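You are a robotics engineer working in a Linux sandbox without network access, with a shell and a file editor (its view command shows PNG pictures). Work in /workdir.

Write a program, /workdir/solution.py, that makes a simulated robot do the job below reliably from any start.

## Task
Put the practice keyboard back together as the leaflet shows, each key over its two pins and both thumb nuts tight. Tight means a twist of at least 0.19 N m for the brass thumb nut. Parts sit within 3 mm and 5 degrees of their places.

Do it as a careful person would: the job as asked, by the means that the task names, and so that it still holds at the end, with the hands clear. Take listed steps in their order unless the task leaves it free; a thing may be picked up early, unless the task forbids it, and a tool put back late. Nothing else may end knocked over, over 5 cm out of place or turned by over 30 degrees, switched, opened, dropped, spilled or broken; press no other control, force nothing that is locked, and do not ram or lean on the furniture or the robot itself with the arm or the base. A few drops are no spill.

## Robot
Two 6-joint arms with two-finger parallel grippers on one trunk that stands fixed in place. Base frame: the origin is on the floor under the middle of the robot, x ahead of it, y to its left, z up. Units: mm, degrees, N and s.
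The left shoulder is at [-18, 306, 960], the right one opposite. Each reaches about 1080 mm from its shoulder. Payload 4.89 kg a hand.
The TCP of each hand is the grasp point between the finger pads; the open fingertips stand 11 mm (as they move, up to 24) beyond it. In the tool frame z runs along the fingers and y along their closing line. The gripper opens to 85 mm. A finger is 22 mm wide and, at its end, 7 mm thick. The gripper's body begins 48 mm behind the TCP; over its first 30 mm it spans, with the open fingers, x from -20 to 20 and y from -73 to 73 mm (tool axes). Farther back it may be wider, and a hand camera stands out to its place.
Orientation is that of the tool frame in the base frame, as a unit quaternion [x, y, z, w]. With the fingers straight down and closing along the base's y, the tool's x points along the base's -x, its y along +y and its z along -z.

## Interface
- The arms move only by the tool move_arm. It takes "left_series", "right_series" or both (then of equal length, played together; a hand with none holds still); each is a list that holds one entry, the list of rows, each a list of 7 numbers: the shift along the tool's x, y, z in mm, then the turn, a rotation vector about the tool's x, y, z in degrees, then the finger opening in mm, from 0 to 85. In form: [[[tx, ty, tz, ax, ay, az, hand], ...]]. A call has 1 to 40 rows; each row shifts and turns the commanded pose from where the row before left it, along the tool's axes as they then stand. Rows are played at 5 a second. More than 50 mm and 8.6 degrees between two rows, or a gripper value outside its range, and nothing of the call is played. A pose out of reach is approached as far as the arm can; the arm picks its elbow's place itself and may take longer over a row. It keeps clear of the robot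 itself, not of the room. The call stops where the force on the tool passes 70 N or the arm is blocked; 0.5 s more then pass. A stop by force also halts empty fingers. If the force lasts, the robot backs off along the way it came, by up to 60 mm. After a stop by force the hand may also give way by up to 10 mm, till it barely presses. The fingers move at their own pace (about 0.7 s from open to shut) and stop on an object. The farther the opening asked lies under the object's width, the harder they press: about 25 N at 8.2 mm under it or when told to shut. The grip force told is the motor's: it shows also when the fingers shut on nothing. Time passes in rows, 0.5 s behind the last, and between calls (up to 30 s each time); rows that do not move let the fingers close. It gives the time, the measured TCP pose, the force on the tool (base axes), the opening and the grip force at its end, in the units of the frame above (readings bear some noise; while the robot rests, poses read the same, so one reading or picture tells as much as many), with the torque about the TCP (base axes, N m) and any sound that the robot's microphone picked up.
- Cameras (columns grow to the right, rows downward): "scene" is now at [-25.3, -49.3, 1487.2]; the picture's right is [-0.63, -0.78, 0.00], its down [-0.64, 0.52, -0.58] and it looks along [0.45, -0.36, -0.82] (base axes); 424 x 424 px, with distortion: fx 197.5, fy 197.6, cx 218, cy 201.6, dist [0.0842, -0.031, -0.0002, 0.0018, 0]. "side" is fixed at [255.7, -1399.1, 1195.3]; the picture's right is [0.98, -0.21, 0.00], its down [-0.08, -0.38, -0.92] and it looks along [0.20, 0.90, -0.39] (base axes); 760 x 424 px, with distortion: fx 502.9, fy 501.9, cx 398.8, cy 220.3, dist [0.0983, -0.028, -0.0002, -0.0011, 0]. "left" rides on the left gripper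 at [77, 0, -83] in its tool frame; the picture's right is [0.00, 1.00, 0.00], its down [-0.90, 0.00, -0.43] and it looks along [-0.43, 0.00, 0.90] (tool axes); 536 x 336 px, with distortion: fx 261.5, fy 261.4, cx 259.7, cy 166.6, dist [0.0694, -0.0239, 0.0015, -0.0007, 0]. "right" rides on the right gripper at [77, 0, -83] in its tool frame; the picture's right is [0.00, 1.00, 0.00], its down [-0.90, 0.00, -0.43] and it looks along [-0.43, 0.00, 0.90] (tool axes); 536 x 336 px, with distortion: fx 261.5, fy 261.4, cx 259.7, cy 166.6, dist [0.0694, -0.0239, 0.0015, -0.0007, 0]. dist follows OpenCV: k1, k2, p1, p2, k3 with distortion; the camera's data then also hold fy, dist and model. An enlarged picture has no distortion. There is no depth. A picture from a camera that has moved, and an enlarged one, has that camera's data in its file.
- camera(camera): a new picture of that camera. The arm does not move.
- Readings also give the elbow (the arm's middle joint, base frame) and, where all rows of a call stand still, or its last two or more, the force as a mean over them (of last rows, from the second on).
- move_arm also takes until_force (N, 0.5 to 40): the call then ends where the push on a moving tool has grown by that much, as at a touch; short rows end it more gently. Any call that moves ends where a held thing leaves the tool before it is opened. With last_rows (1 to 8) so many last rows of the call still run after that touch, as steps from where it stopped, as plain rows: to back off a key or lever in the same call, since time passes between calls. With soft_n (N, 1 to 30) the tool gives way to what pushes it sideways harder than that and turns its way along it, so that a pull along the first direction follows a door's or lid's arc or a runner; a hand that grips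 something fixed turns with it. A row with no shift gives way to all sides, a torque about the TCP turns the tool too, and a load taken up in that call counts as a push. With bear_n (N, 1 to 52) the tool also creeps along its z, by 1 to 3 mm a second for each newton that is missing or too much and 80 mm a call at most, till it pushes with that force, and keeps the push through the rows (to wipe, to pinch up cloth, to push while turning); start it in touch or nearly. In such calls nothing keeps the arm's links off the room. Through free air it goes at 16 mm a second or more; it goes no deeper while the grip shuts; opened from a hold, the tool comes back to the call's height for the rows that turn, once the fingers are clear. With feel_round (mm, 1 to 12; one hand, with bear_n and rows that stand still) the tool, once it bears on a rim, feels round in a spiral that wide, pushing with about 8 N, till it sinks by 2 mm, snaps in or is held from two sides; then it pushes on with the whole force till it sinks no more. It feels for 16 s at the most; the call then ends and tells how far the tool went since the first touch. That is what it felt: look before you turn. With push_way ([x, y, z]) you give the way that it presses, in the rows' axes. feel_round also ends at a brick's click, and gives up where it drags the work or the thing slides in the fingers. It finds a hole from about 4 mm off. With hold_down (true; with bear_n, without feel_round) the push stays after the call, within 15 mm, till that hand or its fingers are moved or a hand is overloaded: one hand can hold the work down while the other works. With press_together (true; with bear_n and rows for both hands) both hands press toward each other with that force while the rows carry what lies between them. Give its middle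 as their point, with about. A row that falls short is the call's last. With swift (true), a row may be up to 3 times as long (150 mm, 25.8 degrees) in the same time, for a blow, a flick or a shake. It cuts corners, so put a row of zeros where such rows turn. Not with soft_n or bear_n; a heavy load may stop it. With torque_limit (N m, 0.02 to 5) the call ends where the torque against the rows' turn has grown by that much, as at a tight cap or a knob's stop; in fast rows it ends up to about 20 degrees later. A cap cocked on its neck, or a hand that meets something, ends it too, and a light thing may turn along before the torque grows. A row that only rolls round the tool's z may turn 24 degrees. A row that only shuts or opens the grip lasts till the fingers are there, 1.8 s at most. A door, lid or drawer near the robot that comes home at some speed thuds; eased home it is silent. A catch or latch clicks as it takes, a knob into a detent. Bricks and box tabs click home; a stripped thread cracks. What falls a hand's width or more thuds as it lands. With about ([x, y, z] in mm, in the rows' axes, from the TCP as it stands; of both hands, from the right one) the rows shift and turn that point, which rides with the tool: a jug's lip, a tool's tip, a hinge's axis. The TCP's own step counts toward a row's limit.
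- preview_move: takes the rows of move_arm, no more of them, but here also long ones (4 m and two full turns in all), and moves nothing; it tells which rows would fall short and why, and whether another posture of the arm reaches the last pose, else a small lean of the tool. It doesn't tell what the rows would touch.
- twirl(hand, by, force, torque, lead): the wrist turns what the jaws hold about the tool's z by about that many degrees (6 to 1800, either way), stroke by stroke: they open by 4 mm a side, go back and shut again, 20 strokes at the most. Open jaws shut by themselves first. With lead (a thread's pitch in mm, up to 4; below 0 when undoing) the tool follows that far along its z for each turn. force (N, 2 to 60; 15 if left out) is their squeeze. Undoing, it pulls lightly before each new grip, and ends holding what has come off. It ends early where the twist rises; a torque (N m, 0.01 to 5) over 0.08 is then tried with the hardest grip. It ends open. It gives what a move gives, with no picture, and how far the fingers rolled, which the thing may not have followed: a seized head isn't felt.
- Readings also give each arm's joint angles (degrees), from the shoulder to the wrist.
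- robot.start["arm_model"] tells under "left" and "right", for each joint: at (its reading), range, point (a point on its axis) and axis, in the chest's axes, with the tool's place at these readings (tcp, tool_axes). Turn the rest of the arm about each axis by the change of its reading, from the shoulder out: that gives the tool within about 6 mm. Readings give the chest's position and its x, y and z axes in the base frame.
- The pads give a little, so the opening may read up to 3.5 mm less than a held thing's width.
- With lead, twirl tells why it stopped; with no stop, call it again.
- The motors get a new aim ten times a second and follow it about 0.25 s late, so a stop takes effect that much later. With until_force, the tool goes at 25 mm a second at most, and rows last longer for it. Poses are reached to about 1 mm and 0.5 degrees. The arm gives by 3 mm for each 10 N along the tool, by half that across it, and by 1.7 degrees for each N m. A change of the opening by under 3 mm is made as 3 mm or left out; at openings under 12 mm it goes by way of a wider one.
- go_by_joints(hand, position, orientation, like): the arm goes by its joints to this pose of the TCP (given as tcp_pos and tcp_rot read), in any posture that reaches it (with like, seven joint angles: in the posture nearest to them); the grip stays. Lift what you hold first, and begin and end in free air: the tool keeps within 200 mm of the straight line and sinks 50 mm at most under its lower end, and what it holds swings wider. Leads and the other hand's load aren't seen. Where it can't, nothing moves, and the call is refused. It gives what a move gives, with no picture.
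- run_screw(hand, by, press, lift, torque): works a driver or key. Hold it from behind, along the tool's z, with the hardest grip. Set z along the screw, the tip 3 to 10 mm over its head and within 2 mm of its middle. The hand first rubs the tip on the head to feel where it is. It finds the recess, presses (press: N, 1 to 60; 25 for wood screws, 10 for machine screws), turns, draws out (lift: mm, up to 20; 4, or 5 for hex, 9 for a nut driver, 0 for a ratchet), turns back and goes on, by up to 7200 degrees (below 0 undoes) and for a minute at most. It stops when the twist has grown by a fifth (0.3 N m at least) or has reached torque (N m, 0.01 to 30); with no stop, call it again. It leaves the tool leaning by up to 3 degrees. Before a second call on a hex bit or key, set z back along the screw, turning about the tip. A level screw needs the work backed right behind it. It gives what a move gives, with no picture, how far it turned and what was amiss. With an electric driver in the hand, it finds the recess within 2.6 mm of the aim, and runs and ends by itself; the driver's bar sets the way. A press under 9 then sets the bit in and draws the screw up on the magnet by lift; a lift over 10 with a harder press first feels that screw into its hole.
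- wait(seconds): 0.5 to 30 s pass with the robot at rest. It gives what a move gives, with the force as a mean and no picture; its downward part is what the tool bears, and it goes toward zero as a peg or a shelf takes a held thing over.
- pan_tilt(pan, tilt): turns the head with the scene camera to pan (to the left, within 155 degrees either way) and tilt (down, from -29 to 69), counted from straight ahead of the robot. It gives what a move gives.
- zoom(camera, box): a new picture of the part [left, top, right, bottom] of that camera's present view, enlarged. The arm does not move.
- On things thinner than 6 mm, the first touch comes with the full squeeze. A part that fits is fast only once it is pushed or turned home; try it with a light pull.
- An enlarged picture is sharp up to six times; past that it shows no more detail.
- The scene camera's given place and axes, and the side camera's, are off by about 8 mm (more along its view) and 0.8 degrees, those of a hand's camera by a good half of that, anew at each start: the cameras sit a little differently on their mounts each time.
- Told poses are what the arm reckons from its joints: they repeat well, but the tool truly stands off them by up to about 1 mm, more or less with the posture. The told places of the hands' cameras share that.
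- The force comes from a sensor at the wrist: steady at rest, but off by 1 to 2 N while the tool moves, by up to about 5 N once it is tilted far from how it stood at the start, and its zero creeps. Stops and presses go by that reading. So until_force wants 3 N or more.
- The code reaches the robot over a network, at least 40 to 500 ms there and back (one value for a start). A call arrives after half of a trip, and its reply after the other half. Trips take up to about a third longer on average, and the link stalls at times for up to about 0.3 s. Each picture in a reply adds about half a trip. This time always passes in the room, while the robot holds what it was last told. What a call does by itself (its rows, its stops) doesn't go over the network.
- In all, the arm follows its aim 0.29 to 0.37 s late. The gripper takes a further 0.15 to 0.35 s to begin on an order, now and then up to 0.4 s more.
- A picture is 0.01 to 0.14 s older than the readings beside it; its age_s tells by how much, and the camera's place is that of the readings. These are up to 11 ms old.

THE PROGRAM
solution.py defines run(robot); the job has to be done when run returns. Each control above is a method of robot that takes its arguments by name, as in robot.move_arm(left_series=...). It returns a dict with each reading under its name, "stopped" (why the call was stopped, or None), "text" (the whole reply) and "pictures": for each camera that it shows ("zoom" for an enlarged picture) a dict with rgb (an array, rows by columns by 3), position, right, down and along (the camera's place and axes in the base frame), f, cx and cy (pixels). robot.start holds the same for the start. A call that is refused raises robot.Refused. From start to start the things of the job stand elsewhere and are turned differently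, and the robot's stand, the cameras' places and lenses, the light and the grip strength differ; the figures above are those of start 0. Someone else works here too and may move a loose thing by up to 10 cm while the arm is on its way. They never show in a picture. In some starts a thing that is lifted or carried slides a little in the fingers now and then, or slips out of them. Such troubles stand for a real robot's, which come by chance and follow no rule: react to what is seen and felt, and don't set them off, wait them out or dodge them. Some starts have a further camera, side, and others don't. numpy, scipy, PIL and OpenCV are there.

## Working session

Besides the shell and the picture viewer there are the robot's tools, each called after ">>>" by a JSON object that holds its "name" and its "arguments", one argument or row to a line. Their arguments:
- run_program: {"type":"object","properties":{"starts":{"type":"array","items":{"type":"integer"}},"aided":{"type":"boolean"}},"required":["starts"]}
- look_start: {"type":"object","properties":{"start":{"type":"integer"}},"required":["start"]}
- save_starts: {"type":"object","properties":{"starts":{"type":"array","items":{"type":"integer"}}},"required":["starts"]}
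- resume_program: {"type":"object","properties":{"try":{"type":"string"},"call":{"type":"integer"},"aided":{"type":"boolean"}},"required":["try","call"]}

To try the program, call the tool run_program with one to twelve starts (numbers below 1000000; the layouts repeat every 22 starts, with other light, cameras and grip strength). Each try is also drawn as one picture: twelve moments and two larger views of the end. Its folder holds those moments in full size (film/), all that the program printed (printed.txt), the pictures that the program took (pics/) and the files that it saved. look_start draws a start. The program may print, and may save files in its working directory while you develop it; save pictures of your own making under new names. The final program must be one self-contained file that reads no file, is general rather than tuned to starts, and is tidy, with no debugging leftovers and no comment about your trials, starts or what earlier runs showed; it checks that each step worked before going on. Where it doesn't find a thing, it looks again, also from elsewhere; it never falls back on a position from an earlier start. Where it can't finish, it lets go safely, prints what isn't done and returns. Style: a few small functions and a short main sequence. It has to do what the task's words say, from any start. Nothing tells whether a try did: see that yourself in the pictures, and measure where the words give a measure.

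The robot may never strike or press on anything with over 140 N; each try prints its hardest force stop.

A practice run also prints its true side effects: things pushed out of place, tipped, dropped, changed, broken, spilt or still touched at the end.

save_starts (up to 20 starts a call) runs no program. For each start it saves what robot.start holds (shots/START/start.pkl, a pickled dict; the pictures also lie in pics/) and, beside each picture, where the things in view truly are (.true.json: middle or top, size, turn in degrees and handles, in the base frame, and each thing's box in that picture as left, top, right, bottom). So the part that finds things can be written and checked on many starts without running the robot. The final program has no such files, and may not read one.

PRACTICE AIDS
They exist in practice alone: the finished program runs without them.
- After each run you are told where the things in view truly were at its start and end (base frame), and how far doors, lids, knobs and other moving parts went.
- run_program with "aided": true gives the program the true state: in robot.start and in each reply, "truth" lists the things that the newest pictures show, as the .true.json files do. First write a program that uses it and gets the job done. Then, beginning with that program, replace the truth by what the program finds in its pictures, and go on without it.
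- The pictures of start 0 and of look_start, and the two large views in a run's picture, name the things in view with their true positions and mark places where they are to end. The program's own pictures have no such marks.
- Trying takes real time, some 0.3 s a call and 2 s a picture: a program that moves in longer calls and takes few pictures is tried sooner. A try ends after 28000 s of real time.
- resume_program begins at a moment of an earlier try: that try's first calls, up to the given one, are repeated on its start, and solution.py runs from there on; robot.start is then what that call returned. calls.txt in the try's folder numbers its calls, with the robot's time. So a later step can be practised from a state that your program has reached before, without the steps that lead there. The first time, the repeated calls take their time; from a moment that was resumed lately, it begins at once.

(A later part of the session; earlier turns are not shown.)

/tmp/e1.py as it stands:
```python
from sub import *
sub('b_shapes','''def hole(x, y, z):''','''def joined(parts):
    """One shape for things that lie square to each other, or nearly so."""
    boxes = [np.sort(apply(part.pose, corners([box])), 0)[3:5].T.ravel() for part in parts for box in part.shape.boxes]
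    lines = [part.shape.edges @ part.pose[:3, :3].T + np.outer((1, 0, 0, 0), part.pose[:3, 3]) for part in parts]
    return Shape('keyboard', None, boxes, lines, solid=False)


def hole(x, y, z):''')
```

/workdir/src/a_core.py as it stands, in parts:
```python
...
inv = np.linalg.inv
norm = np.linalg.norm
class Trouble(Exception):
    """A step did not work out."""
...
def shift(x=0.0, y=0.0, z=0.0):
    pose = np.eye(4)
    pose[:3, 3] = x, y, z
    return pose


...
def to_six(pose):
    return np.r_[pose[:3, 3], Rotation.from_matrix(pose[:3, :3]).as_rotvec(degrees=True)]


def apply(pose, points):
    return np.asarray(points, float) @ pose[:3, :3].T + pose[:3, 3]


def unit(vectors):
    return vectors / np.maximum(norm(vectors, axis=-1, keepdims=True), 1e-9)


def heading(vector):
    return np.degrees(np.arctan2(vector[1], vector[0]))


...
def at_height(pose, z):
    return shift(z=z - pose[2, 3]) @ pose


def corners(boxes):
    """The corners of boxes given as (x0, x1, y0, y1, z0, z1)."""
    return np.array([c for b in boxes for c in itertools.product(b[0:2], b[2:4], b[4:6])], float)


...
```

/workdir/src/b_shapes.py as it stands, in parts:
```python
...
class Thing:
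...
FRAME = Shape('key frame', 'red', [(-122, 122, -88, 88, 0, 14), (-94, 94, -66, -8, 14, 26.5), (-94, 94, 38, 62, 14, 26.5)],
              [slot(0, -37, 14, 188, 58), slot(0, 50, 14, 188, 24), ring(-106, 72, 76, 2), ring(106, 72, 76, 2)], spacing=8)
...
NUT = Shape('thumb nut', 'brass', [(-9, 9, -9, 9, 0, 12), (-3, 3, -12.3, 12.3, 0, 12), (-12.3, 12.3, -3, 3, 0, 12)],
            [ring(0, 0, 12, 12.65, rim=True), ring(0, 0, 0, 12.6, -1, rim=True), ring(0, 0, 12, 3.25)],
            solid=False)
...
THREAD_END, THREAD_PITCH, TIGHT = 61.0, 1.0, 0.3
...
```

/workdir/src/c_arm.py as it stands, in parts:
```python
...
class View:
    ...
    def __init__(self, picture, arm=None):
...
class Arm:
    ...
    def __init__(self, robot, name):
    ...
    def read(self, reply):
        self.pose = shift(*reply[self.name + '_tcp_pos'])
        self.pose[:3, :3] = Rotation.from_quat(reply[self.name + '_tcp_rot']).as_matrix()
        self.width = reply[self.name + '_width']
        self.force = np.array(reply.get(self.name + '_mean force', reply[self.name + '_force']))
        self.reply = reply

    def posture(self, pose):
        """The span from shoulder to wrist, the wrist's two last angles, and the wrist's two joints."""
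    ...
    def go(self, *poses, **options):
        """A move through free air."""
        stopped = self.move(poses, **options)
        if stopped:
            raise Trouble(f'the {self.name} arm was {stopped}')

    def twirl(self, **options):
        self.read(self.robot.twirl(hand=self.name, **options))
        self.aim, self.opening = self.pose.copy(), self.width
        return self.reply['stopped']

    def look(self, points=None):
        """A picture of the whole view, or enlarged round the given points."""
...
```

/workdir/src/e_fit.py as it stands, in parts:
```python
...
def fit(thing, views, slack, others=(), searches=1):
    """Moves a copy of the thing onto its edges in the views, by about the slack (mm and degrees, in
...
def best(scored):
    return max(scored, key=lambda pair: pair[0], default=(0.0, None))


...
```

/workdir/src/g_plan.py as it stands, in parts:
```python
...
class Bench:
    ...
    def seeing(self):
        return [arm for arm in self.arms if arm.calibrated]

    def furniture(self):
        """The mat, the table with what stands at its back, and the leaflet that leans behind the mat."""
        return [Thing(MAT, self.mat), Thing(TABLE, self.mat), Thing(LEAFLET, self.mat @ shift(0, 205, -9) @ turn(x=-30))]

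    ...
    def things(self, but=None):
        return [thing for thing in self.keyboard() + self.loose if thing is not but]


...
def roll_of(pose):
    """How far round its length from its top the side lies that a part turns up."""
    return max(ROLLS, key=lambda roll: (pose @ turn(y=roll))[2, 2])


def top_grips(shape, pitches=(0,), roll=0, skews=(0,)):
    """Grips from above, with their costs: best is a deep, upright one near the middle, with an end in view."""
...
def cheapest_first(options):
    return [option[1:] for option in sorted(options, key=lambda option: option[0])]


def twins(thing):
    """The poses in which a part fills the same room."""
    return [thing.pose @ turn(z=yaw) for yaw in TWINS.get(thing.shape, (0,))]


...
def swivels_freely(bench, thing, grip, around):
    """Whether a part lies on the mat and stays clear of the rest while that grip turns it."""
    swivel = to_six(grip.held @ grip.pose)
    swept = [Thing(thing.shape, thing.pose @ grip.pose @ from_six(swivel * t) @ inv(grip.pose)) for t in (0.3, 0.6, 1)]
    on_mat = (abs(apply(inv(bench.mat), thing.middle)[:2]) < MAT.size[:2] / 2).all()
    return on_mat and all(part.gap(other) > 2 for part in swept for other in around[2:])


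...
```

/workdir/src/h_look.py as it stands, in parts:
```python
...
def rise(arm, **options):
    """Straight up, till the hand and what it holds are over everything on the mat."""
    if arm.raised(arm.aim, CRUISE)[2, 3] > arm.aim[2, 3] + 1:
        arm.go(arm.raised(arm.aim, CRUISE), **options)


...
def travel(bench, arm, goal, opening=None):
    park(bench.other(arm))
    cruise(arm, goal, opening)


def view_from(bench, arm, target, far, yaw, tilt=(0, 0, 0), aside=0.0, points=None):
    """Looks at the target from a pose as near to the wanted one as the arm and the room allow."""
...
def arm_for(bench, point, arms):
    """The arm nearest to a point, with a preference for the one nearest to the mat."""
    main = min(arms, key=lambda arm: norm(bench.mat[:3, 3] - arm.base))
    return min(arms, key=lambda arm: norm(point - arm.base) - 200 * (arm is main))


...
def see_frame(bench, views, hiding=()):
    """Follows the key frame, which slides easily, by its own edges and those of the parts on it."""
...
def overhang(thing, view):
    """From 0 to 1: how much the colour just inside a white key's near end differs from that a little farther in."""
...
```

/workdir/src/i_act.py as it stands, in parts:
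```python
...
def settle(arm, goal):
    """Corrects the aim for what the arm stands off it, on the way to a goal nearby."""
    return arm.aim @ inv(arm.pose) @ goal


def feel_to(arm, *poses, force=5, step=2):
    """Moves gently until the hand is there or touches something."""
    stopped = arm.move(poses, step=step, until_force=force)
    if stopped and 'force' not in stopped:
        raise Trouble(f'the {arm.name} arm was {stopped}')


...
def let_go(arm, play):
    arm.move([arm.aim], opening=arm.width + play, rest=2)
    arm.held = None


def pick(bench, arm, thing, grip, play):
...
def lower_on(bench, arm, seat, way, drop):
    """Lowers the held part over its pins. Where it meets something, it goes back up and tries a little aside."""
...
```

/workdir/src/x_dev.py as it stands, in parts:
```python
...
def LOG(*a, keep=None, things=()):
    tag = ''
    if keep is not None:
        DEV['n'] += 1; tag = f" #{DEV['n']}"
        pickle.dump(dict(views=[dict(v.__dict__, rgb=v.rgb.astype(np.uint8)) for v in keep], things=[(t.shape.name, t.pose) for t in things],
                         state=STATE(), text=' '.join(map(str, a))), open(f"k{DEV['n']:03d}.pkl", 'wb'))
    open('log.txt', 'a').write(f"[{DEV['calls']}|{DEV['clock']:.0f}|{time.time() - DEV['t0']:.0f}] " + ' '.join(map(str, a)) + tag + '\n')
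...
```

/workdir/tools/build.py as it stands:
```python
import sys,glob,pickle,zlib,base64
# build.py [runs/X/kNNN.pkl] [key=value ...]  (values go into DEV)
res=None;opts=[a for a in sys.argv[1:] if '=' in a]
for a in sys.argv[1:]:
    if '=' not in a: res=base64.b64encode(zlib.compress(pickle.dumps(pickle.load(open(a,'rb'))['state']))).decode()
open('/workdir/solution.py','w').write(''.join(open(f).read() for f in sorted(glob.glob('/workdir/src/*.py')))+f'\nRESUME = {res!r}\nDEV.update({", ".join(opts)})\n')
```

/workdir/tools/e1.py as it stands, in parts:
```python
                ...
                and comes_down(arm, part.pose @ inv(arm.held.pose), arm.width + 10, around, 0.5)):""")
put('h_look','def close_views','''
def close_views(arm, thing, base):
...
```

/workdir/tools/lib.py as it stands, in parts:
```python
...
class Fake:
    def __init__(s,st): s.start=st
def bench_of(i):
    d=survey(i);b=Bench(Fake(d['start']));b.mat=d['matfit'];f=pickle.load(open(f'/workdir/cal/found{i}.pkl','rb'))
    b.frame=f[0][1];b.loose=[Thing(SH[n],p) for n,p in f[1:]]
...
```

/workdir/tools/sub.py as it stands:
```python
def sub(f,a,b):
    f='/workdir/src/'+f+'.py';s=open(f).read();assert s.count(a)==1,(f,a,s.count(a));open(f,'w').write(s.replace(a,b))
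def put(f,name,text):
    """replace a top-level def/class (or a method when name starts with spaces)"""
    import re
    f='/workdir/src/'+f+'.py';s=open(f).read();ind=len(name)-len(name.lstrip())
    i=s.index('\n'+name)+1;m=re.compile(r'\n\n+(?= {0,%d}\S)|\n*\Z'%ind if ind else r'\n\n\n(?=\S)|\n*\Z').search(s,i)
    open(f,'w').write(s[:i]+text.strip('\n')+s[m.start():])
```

```bash
cd /workdir && rm -rf bak/v5 && cp -r src bak/v5 && python - <<'EOF'
s=open('tools/e1.py').read()
i=s.index("put('h_look','def close_views'")
s=s[:i]+r'''put('h_look','def close_views',"""
def close_views(bench, arm, thing, base):
    \"\"\"Enlarged pictures of a thing from its two sides, with as much as fits in of the base that it lies on.\"\"\"
    around = np.vstack([part.corners + offset for part in (thing, base) for offset in corners([(-15, 15, -15, 15, 0, 0)])])
    target, along = (2 * thing.middle + base.middle) / 3, unit(thing.pose[:3, 1] * (1, 1, 0))
    return [view for tilt in (-24, 24)
            for view in view_from(bench, arm, target, 270, heading(target - arm.base), along * tilt, points=around)]
""")
sub('h_look',"bench.seeing()), thing, thing.pose[:3, 1])","bench.seeing()), thing, thing)")
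sub('i_act',"Thing(FRAME, bench.frame @ shift(z=25)), (bench.frame @ seat)[:3, 1])","Thing(shape, bench.frame @ seat), Thing(FRAME, bench.frame))")
sub('f_find',"for lift in (0, 22, 48)}","for lift in LIFTS}")
sub('f_find',"for lift in (22, 48))):","for lift in LIFTS[1:])):")
sub('f_find',"ROLLS = (0, 90, -90, 180)\n","ROLLS = (0, 90, -90, 180)\nLIFTS = (0, 22, 48, 68)  # a part may lie on the mat, on another part, on the keys or on the rail\n")

put('g_plan','def plan_transfer',"""
def plan_transfer(bench, thing, seat):
    \"\"\"A pick that suits a part both where it lies and at its seat, the tool's pose there, and how far
    over the seat the fingers have to let go.\"\"\"
    around = bench.furniture() + bench.things(but=thing)
    pitches, drops = ((0,), (2.5,)) if thing.shape is NUT else ((0, -10, 10, -20, 20), (0.5, 1.5, 3.5, 5, 6.5))
    options = [(cost + drop * 0.4 + (14 - play) / 2 + norm(thing.middle - arm.base) / 200, arm, grip, play, drop)
               for cost, grip in top_grips(thing.shape, pitches) for arm in bench.seeing()
               for play in (14, 7) for drop in drops]
    at_part = functools.cache(lambda arm, grip, play: way_in(arm, thing, grip, play, around, 1.5))
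    at_seat = functools.cache(lambda arm, grip, drop: way_in(
        arm, Thing(thing.shape, bench.frame @ shift(z=drop) @ seat), grip, 4, around, 0.6))
    for arm, grip, play, drop in cheapest_first(options):
        if at_part(arm, grip, play) and at_seat(arm, grip, drop):
            return Pick(arm, at_part(arm, grip, play), grip, play), at_seat(arm, grip, drop).pose @ grip.pose, drop
    return None
""")
put('g_plan','def way_in',"""
def way_in(arm, thing, grip, play, obstacles, margin):
    \"\"\"The thing in a twin pose at which the hand can come down to the grip with that much play, if there is one.\"\"\"
    for pose in sorted(twins(thing), key=lambda twin: abs(arm.posture(twin @ grip.pose)[2])):
        if comes_down(arm, pose @ grip.pose, grip.span + play, obstacles, margin):
            return Thing(thing.shape, pose)
    return None
""")
sub('g_plan',"BACK_OFF = 130.0\n","BACK_OFF = 130.0\nPick = namedtuple('Pick', 'arm part grip play')  # the play is how much wider than the part the fingers open\n")
sub('a_core',"import Counter","import Counter, namedtuple")
sub('g_plan',"An arm, a grip and the play of the open fingers for just lifting","A pick for just lifting")
sub('g_plan',"""            if way_in(arm, thing, grip, play, around, 1.5) is not None and (
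                    skews == (0,) or swivels_freely(bench, thing, grip, around)):
                return arm, grip, play
""","""            part = way_in(arm, thing, grip, play, around, 1.5)
            if part and (skews == (0,) or swivels_freely(bench, part, grip, around)):
                return Pick(arm, part, grip, play)
""")
sub('i_act',"""def pick(bench, arm, thing, grip, play):
    others = bench.things(but=thing)
    thing.pose = way_in(arm, thing, grip, play, bench.furniture() + others, 1.5)
    travel(bench, arm, thing.pose @ grip.pose, grip.span + play)
    arm.go(shift(z=45) @ thing.pose @ grip.pose, rest=2)
    view = arm.look()
    support, seen = fit(thing, [view], (1.5, 1.5, 0.7, 0.3, 0.3, 0.7), others)
    LOG('pregrasp', arm.name, grip.about, play, round(support, 2), to_six(inv(thing.pose) @ seen.pose)""","""def pick(bench, thing, plan):
    arm, part, grip, play = plan
    travel(bench, arm, part.pose @ grip.pose, grip.span + play)
    arm.go(shift(z=45) @ part.pose @ grip.pose, rest=2)
    view = arm.look()
    support, seen = fit(part, [view], (1.5, 1.5, 0.7, 0.3, 0.3, 0.7), bench.things(but=thing))
    LOG('pregrasp', arm.name, grip.about, play, round(support, 2), to_six(inv(part.pose) @ seen.pose)""")
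sub('i_act',"""            arm, roll = plan[0], roll_of(part.pose)
            pick(bench, arm, part, *plan[1:])
""","""            arm, roll = plan.arm, roll_of(part.pose)
            pick(bench, part, plan)
""")
sub('i_act',"""    if not plan:
        raise Trouble(f'the fingers cannot""","""    if not plan:
        bench.lift_bars()
        raise Trouble(f'the fingers cannot""")
sub('i_act',"""    for arm in bench.arms:
        arm.barred.clear()
""","""    bench.lift_bars()
""")
sub('g_plan',"    def other(self, arm):","""    def lift_bars(self):
        for arm in self.arms:
            arm.barred.clear()

    def other(self, arm):""")
put('i_act','def carry_to_seat',"""
def carry_to_seat(bench, thing, seat, way, plan, goal, drop):
    pick(bench, thing, plan)
    travel(bench, plan.arm, goal)
    lower_on(bench, plan.arm, seat, way, drop)
    let_go(plan.arm, 4)
    rise(plan.arm, step=20)
""")
sub('i_act',"""        raise Trouble(f'the fingers met""","""        arm.barred.append(goal)
        raise Trouble(f'the fingers met""")
sub('i_act',"max(drop + 1.5, 4)","max(drop + 1.5, min(7.5, way[0][2] / 2))")
put('i_act','def tighten',"""
def tighten(bench, nut):
    \"\"\"Gives a nut a round of strokes and counts its turns. Tells whether it has run down its thread and is tight.\"\"\"
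    thing, grip = Thing(NUT, bench.frame @ nut.pose), cheapest_first(top_grips(NUT))[0][0]
    for arm in sorted(bench.seeing(), key=lambda arm: arm is not arm_for(bench, thing.middle, bench.seeing())):
        part = way_in(arm, thing, grip, 14, bench.furniture(), 1.5)
        if part:
            break
    else:
        bench.lift_bars()
        raise Trouble('the fingers cannot get at the thumb nut')
    travel(bench, arm, part.pose @ grip.pose, grip.width + 14)
    arm.go(shift(z=15) @ part.pose @ grip.pose, step=10, rest=2)
    view, on_frame = arm.look(), inv(bench.frame) @ part.pose
    see_frame(bench, [view])
    support, seen = fit(Thing(NUT, bench.frame @ on_frame), [view], (0.3, 0.3, 0.7, 0.05, 0.05, 0.05))
    LOG('  nut', round(support, 2), nut.pose[2, 3].round(1), to_six(inv(bench.frame) @ seen.pose), keep=[view], things=[seen])
    if support < 0.35:
        raise Trouble('the thumb nut does not show on its stud')
    feel_to(arm, settle(arm, seen.pose @ grip.pose), step=3)
    stopped = arm.twirl(by=800, lead=THREAD_PITCH, torque=TIGHT)
    LOG('TWIRL', arm.reply['fingers rolled'], to_six(inv(seen.pose @ grip.pose) @ arm.pose))
    nut.pose = at_height(nut.pose, max(THREAD_END, nut.pose[2, 3] - abs(arm.reply['fingers rolled']) / 360 * THREAD_PITCH))
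    return 'the torque asked for' in (stopped or '') and nut.pose[2, 3] < THREAD_END + 1.5
""")
sub('h_look',"""    score, thing = best((support - 0.15 * overhang(seen, view) - 0.04 * np.log1p(abs(seen.corners - gripped.corners).max()),
                         seen) for support, seen in scored)
""","""    score, thing = best((support - doubt(seen), seen) for support, seen in scored)
""")
sub('h_look',"""    scored = [fit(gripped, [view], (0.7, 0.3, 0.1, 0.2, 0.3, 0.5))]
""","""
    def doubt(seen):
        risen = (apply(seen.pose @ inv(gripped.pose), tips[:3, 3]) - tips[:3, 3])[2]
        moved = abs(seen.corners - gripped.corners).max()
        return 0.15 * overhang(seen, view) + 0.04 * np.log1p(moved) + 0.05 * max(0.0, risen - 1)

    scored = [fit(gripped, [view], (0.7, 0.3, 0.1, 0.2, 0.3, 0.5))]
""")
'''
open('tools/e1.py','w').write(s)
EOF
cd tools && python e1.py && cd .. && grep -h TWIRL runs/025_start48/log.txt | head -5; grep -h "  nut" runs/025_start*/log.txt | awk '{print $3}' | sort -n | head -8; cat tools/t40.py; cat tools/slides.py
```

```text
[568|1142|1396] TWIRL 800.0 [ 1.18 -0.5   1.55 -0.15 -0.7  80.11]
[574|1204|1567] TWIRL 800.0 [ 0.55  0.34  2.76  0.51 -0.48 79.03]
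[580|1262|1730] TWIRL 556.0 [  0.09   0.04   1.96  -0.51   0.02 -32.37]
[586|1283|1782] TWIRL 8.0 [ 0.1  -0.33  1.37  0.21  0.24 16.88]
[592|1345|1955] TWIRL 800.0 [ 0.73 -0.87  1.95  1.16 -0.09 79.83]
0.65
0.65
0.65
0.65
0.66
0.66
0.66
0.66
exec(open('tools/lib.py').read())
P=[]
for i in range(22):
    b=bench_of(i);s=''
    for shape,roll,u in((BLACK,-90,300),(KEYS[2],90,-300),(CHEEK,180,0)):
        spot=apply(b.mat,(u,-80,10));arm=arm_for(b,spot,b.seeing());helper=b.other(arm)
        t=Thing(shape,shift(*spot)@turn(z=heading(b.mat[:3,0]))@turn(y=-roll)@shift(*-shape.middle));t.pose[2,3]+=b.mat[2,3]-t.corners[:,2].min()+(60 if u==0 else 0)
        L=b.loose;b.loose=[];pl=plan_lift(b,t);b.loose=L
        if not pl: s+=' nolift';continue
        arm=pl[0];helper=b.other(arm);arm.held=Thing(shape,pl[1].held);t0=time.time()
        try:
            before,after,hold,regrip=plan_turn_over(b,arm,roll)
            s+=f' | {arm.name[0]} {after[:3,3].round()} w{helper.posture(after@hold.pose@shift(z=-130))[3][0,:2].round()} {time.time()-t0:.0f}s'
            P.append((i,arm.name,before@inv(arm.held.pose),before@hold.pose,after@hold.pose,after@regrip.pose,after[:3,2]))
        except Trouble as e: s+=f' | NONE {time.time()-t0:.0f}s'
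        arm.held=None
    print(i,s)
pickle.dump(P,open('/tmp/P.pkl','wb'))
import sys,glob,re,numpy as np
for f in sorted(glob.glob(f'/workdir/runs/{sys.argv[1]}*/log.txt')):
    R={};step=g=0
    for l in open(f):
        t=l.split('] ',1)[-1]
        if 'STEP' in t: step=t.split()[2]
        if 'closed' in t: g+=1
        if t.strip().startswith('held'): R.setdefault((step,g),[]).append([float(x) for x in re.findall(r'-?\d+\.\d*',t)])
    for k,a in R.items():
        a=np.array(a);far=(abs(a[:,3])>2)|(abs(a[:,5])>2)
        if far.any(): print(f.split('/')[3][-2:],k[0],f'{far.sum()}/{len(a)}',np.median(a[far],0).round(2)[[0,1,3,4,5]])
```

```bash
cd /workdir && export OMP_NUM_THREADS=1 && python - <<'EOF'
s=open('tools/lib.py').read()
s=s.replace("    def __init__(s,st): s.start=st\n","    def __init__(s,st): s.start=st\n    def preview_move(s,**k): return {'text':'every row is in reach'}\n")
open('tools/lib.py','w').write(s)
s=open('tools/t40.py').read().replace('pl[1].held','pl.grip.held');open('tools/t40.py','w').write(s)
EOF
python tools/build.py upto=2 && python -m pyflakes solution.py 2>/dev/null | head; sed -n '/def raised/,/def go/p' src/c_arm.py; nproc
```

```text
    def raised(self, pose):
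        """The pose, lifted till the hand and what it holds are over everything on the mat."""
        points = np.vstack([corners(hand_boxes(0))] + ([self.held.corners] if self.held else []))
        return shift(z=max(0.0, CRUISE - apply(pose, points)[:, 2].min())) @ pose

    def drawn_out(self, pose):
        """The pose, shifted till the hand is far enough from the shoulder to turn freely."""
        out = (self.posture(pose)[3][0] - self.base) * (1, 1, 0)
        return shift(*unit(out) * max(0.0, 350 - norm(out))) @ pose

    def route(self, start, goal):
        """Poses from the start to the goal, round the shoulder and within the wrist's roll."""
        poses = [start]
        swing = np.cross(start[:3, 2], goal[:3, 2])
        swing = unit(swing) * angle(start[:3, 2], goal[:3, 2])
        rolls = self.posture(start)[2], self.posture(goal)[2]
        ends = start[:3, 3] - self.base, goal[:3, 3] - self.base
        nearest = min(norm(ends[0][:2]), norm(ends[1][:2]), 380)
        for t in np.linspace(0, 1, 13)[1:-1]:
            place = (1 - t) * ends[0] + t * ends[1]
            place[:2] *= max(1.0, nearest / norm(place[:2]))
            pose = turn(*swing * t) @ start
            pose[:3, 3] = place + self.base
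            missing = (1 - t) * rolls[0] + t * rolls[1] - self.posture(pose)[2]
            poses.append(pose @ turn(z=-self.side * missing))
        return poses + [goal]

    def way_to(self, goal):
        """Poses toward the goal that stay over everything on the mat."""
        return [self.raised(pose) for pose in self.route(self.drawn_out(self.aim), self.drawn_out(goal)) + [goal]]

    def rows(self, poses):
        return [[*to_six(inv(a) @ b).round(4).tolist(), self.opening] for a, b in zip(poses, poses[1:])]

    def has_way(self, goal):
        """Asks the robot whether the arm gets to the goal and a little beyond it, once the other arm is out of the way."""
        beyond = shift(*unit((self.base - goal[:3, 3]) * (1, 1, 0)) * 10 - 3 * UP) @ goal
        text = self.robot.preview_move(**{self.name + '_series': [self.rows([self.aim, *self.way_to(goal), beyond])]})['text']
        if 'fall short' in text and 'other arm' not in text:
            LOG('   no way', text[-150:])
            self.barred.append(goal)
        return self.reaches(goal)

    def move(self, poses, opening=None, step=40.0, rest=0, **options):
        """Goes through the poses in even rows. Tells why it was stopped, if it was."""
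        self.opening = self.opening if opening is None else float(np.clip(opening, 0, WIDE_OPEN))
        poses = [self.aim] + list(poses)
        legs = [to_six(inv(a) @ b) for a, b in zip(poses, poses[1:])]
        marks = np.cumsum([0] + [max(norm(leg[:3]) / step, norm(leg[3:]) / 8, 1e-6) for leg in legs])
        stops = []
        for at in np.interp(np.linspace(0, marks[-1], int(np.ceil(marks[-1])) + 1), marks, range(len(marks))):
            k = min(int(at), len(legs) - 1)
            stops.append(poses[k] @ from_six(legs[k] * (at - k)))
        stops += stops[-1:] * rest
        rows = self.rows(stops)
        for first in range(0, len(rows), 40):
            self.read(self.robot.move_arm(**{self.name + '_series': [rows[first:first + 40]]}, **options))
            self.aim = stops[min(first + 40, len(rows))]
            stalled = norm((self.aim - self.pose)[:3, 3]) > 10 and not self.reply['stopped'] and 'bear_n' not in options
            if stalled or 'out of reach' in self.reply['text']:
                self.aim = self.pose.copy()
                self.barred.append(poses[-1])
                raise OutOfReach(f'the {self.name} arm fell short of its goal')
            if self.reply['stopped']:
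                self.aim = self.pose.copy()
                if "row's line" in self.reply['stopped']:
                    self.aim[:3, :3] = min(stops, key=lambda stop: norm((stop - self.pose)[:3, 3]))[:3, :3]
                break
        return self.reply['stopped']

    def go(self, *poses, **options):
1
```

>>> {"name": "run_program", "arguments": {
  "starts": [63]
}}

```text
start 63: the program ran to its end; ended at 180 s after 106 calls; force stops 0; side effects: none; picture: runs/028_start63/film.png
truly, at the start (base frame, mm): key frame middle [433.0, -600.0, 798.0], turned -90.0 degrees; red dot key middle [340.0, -308.0, 769.0], turned -90.0 degrees; black key middle [329.0, -780.0, 775.0], turned -90.0 degrees; orange dot key middle [663.0, -357.0, 766.0], turned -80.0 degrees; black key middle [329.0, -828.0, 775.0], turned -90.0 degrees; yellow dot key middle [340.0, -196.0, 769.0], turned -90.0 degrees; green dot key middle [332.0, -243.0, 769.0], turned -90.0 degrees; black key middle [350.0, -892.0, 775.0], turned -87.0 degrees; teal dot key middle [530.0, -308.0, 769.0], turned -90.0 degrees; black key middle [329.0, -924.0, 775.0], turned -90.0 degrees; blue dot key middle [278.0, -554.0, 769.0], turned -11.0 degrees; black key middle [379.0, -1002.0, 775.0], turned 162.0 degrees; purple dot key middle [530.0, -420.0, 769.0], turned -90.0 degrees; wide red dot key middle [340.0, -364.0, 769.0], turned -90.0 degrees; contact strip middle [450.0, -890.0, 764.0], turned -90.0 degrees; cheek block middle [530.0, -252.0, 776.0], turned -90.0 degrees
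truly, at the end (base frame, mm): key frame middle [433.0, -600.0, 798.0], turned -90.0 degrees; red dot key middle [435.0, -517.0, 799.0], turned -90.0 degrees; black key middle [329.0, -780.0, 775.0], turned -90.0 degrees; orange dot key middle [663.0, -357.0, 766.0], turned -80.0 degrees; black key middle [329.0, -828.0, 775.0], turned -90.0 degrees; yellow dot key middle [340.0, -196.0, 769.0], turned -90.0 degrees; green dot key middle [332.0, -243.0, 769.0], turned -90.0 degrees; black key middle [350.0, -892.0, 775.0], turned -87.0 degrees; teal dot key middle [530.0, -308.0, 769.0], turned -90.0 degrees; black key middle [329.0, -924.0, 775.0], turned -90.0 degrees; blue dot key middle [278.0, -554.0, 769.0], turned -11.0 degrees; black key middle [379.0, -1002.0, 775.0], turned 162.0 degrees; purple dot key middle [530.0, -420.0, 769.0], turned -90.0 degrees; wide red dot key middle [340.0, -364.0, 769.0], turned -90.0 degrees; contact strip middle [448.0, -600.0, 782.0], turned -90.0 degrees; cheek block middle [530.0, -252.0, 776.0], turned -90.0 degrees
```

```bash
cd /workdir && cut -c1-170 runs/028_start63/log.txt | grep -v "   frame\|   held\|   miss" | head -50; python tools/build.py limit=4500
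```

```text
[50|72|65] calibrate right 6 6 [ 3.27 -0.4   1.64  0.15  0.06 -0.03] [ 433.53 -599.98  762.12    0.14   -0.27  -90.08]
[50|72|66] mat 0.86 [ 2.64 -7.56 -0.22  0.02 -0.03  0.25]
[50|72|66] sought 19
[50|72|78] stock 19 #1
[50|72|78] === STEP 0 contact strip #2
[56|96|96] close 1.11 contact strip [ 0.31  1.02 -0.41  0.32  0.66  0.13] at [289.  16.   5.] 0 #3
[61|102|101] pregrasp right (20, 7, 180, 0, 0, 0) 14 0.83 [-0.42  0.26 -0.03  0.03 -0.02 -0.14] #4
[63|108|105]    down [ 0.16  0.17 -0.56  0.07  0.31  0.3 ]
[64|109|107]    closed 12.2 [-0.13  0.51 -0.04]
[70|121|123] lowered 2.6 drop 0.5 [-0.7  0.2  3.6]
[78|133|135] seated 0.84 [-0.15 -0.61  0.18 -0.11  1.14  0.12] [0.34 0.64 0.59] False #7
[78|133|135] === STEP 1 red dot key #8
[84|142|143] close 1.16 red dot key [-0.37 -0.18  0.07 -0.08 -0.15  0.  ] at [-292.  -95.   10.] 0 #9
[89|149|148] pregrasp right (0, 9, 0, 0, 0, 0) 14 0.91 [-0.32 -0.24  0.12 -0.06 -0.01 -0.06] #10
[91|154|152]    down [-0.03  0.27 -0.19 -0.16 -0.33 -0.05]
[92|156|153]    closed 13.1 [-0.13  0.35 -0.18]
[98|169|171] lowered 7.1 drop 0.5 [-0.1 -0.1 -0.2]
[106|179|180] seated 0.9 [-0.41 -0.23 -0.2  -0.12 -0.05 -0.13] [0.61 0.25 0.39] False #13
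[106|179|180] Traceback (most recent call last):
  File "solution.py", line 1501, in run
    if STEPS_DONE(step): continue  # DEV
       ~~~~~~~~~~^^^^^^
  File "solution.py", line 1478, in STEPS_DONE
    if k >= DEV.get('upto', 99): raise SystemError('upto')
                                 ^^^^^^^^^^^^^^^^^^^^^^^^^
SystemError: upto
```

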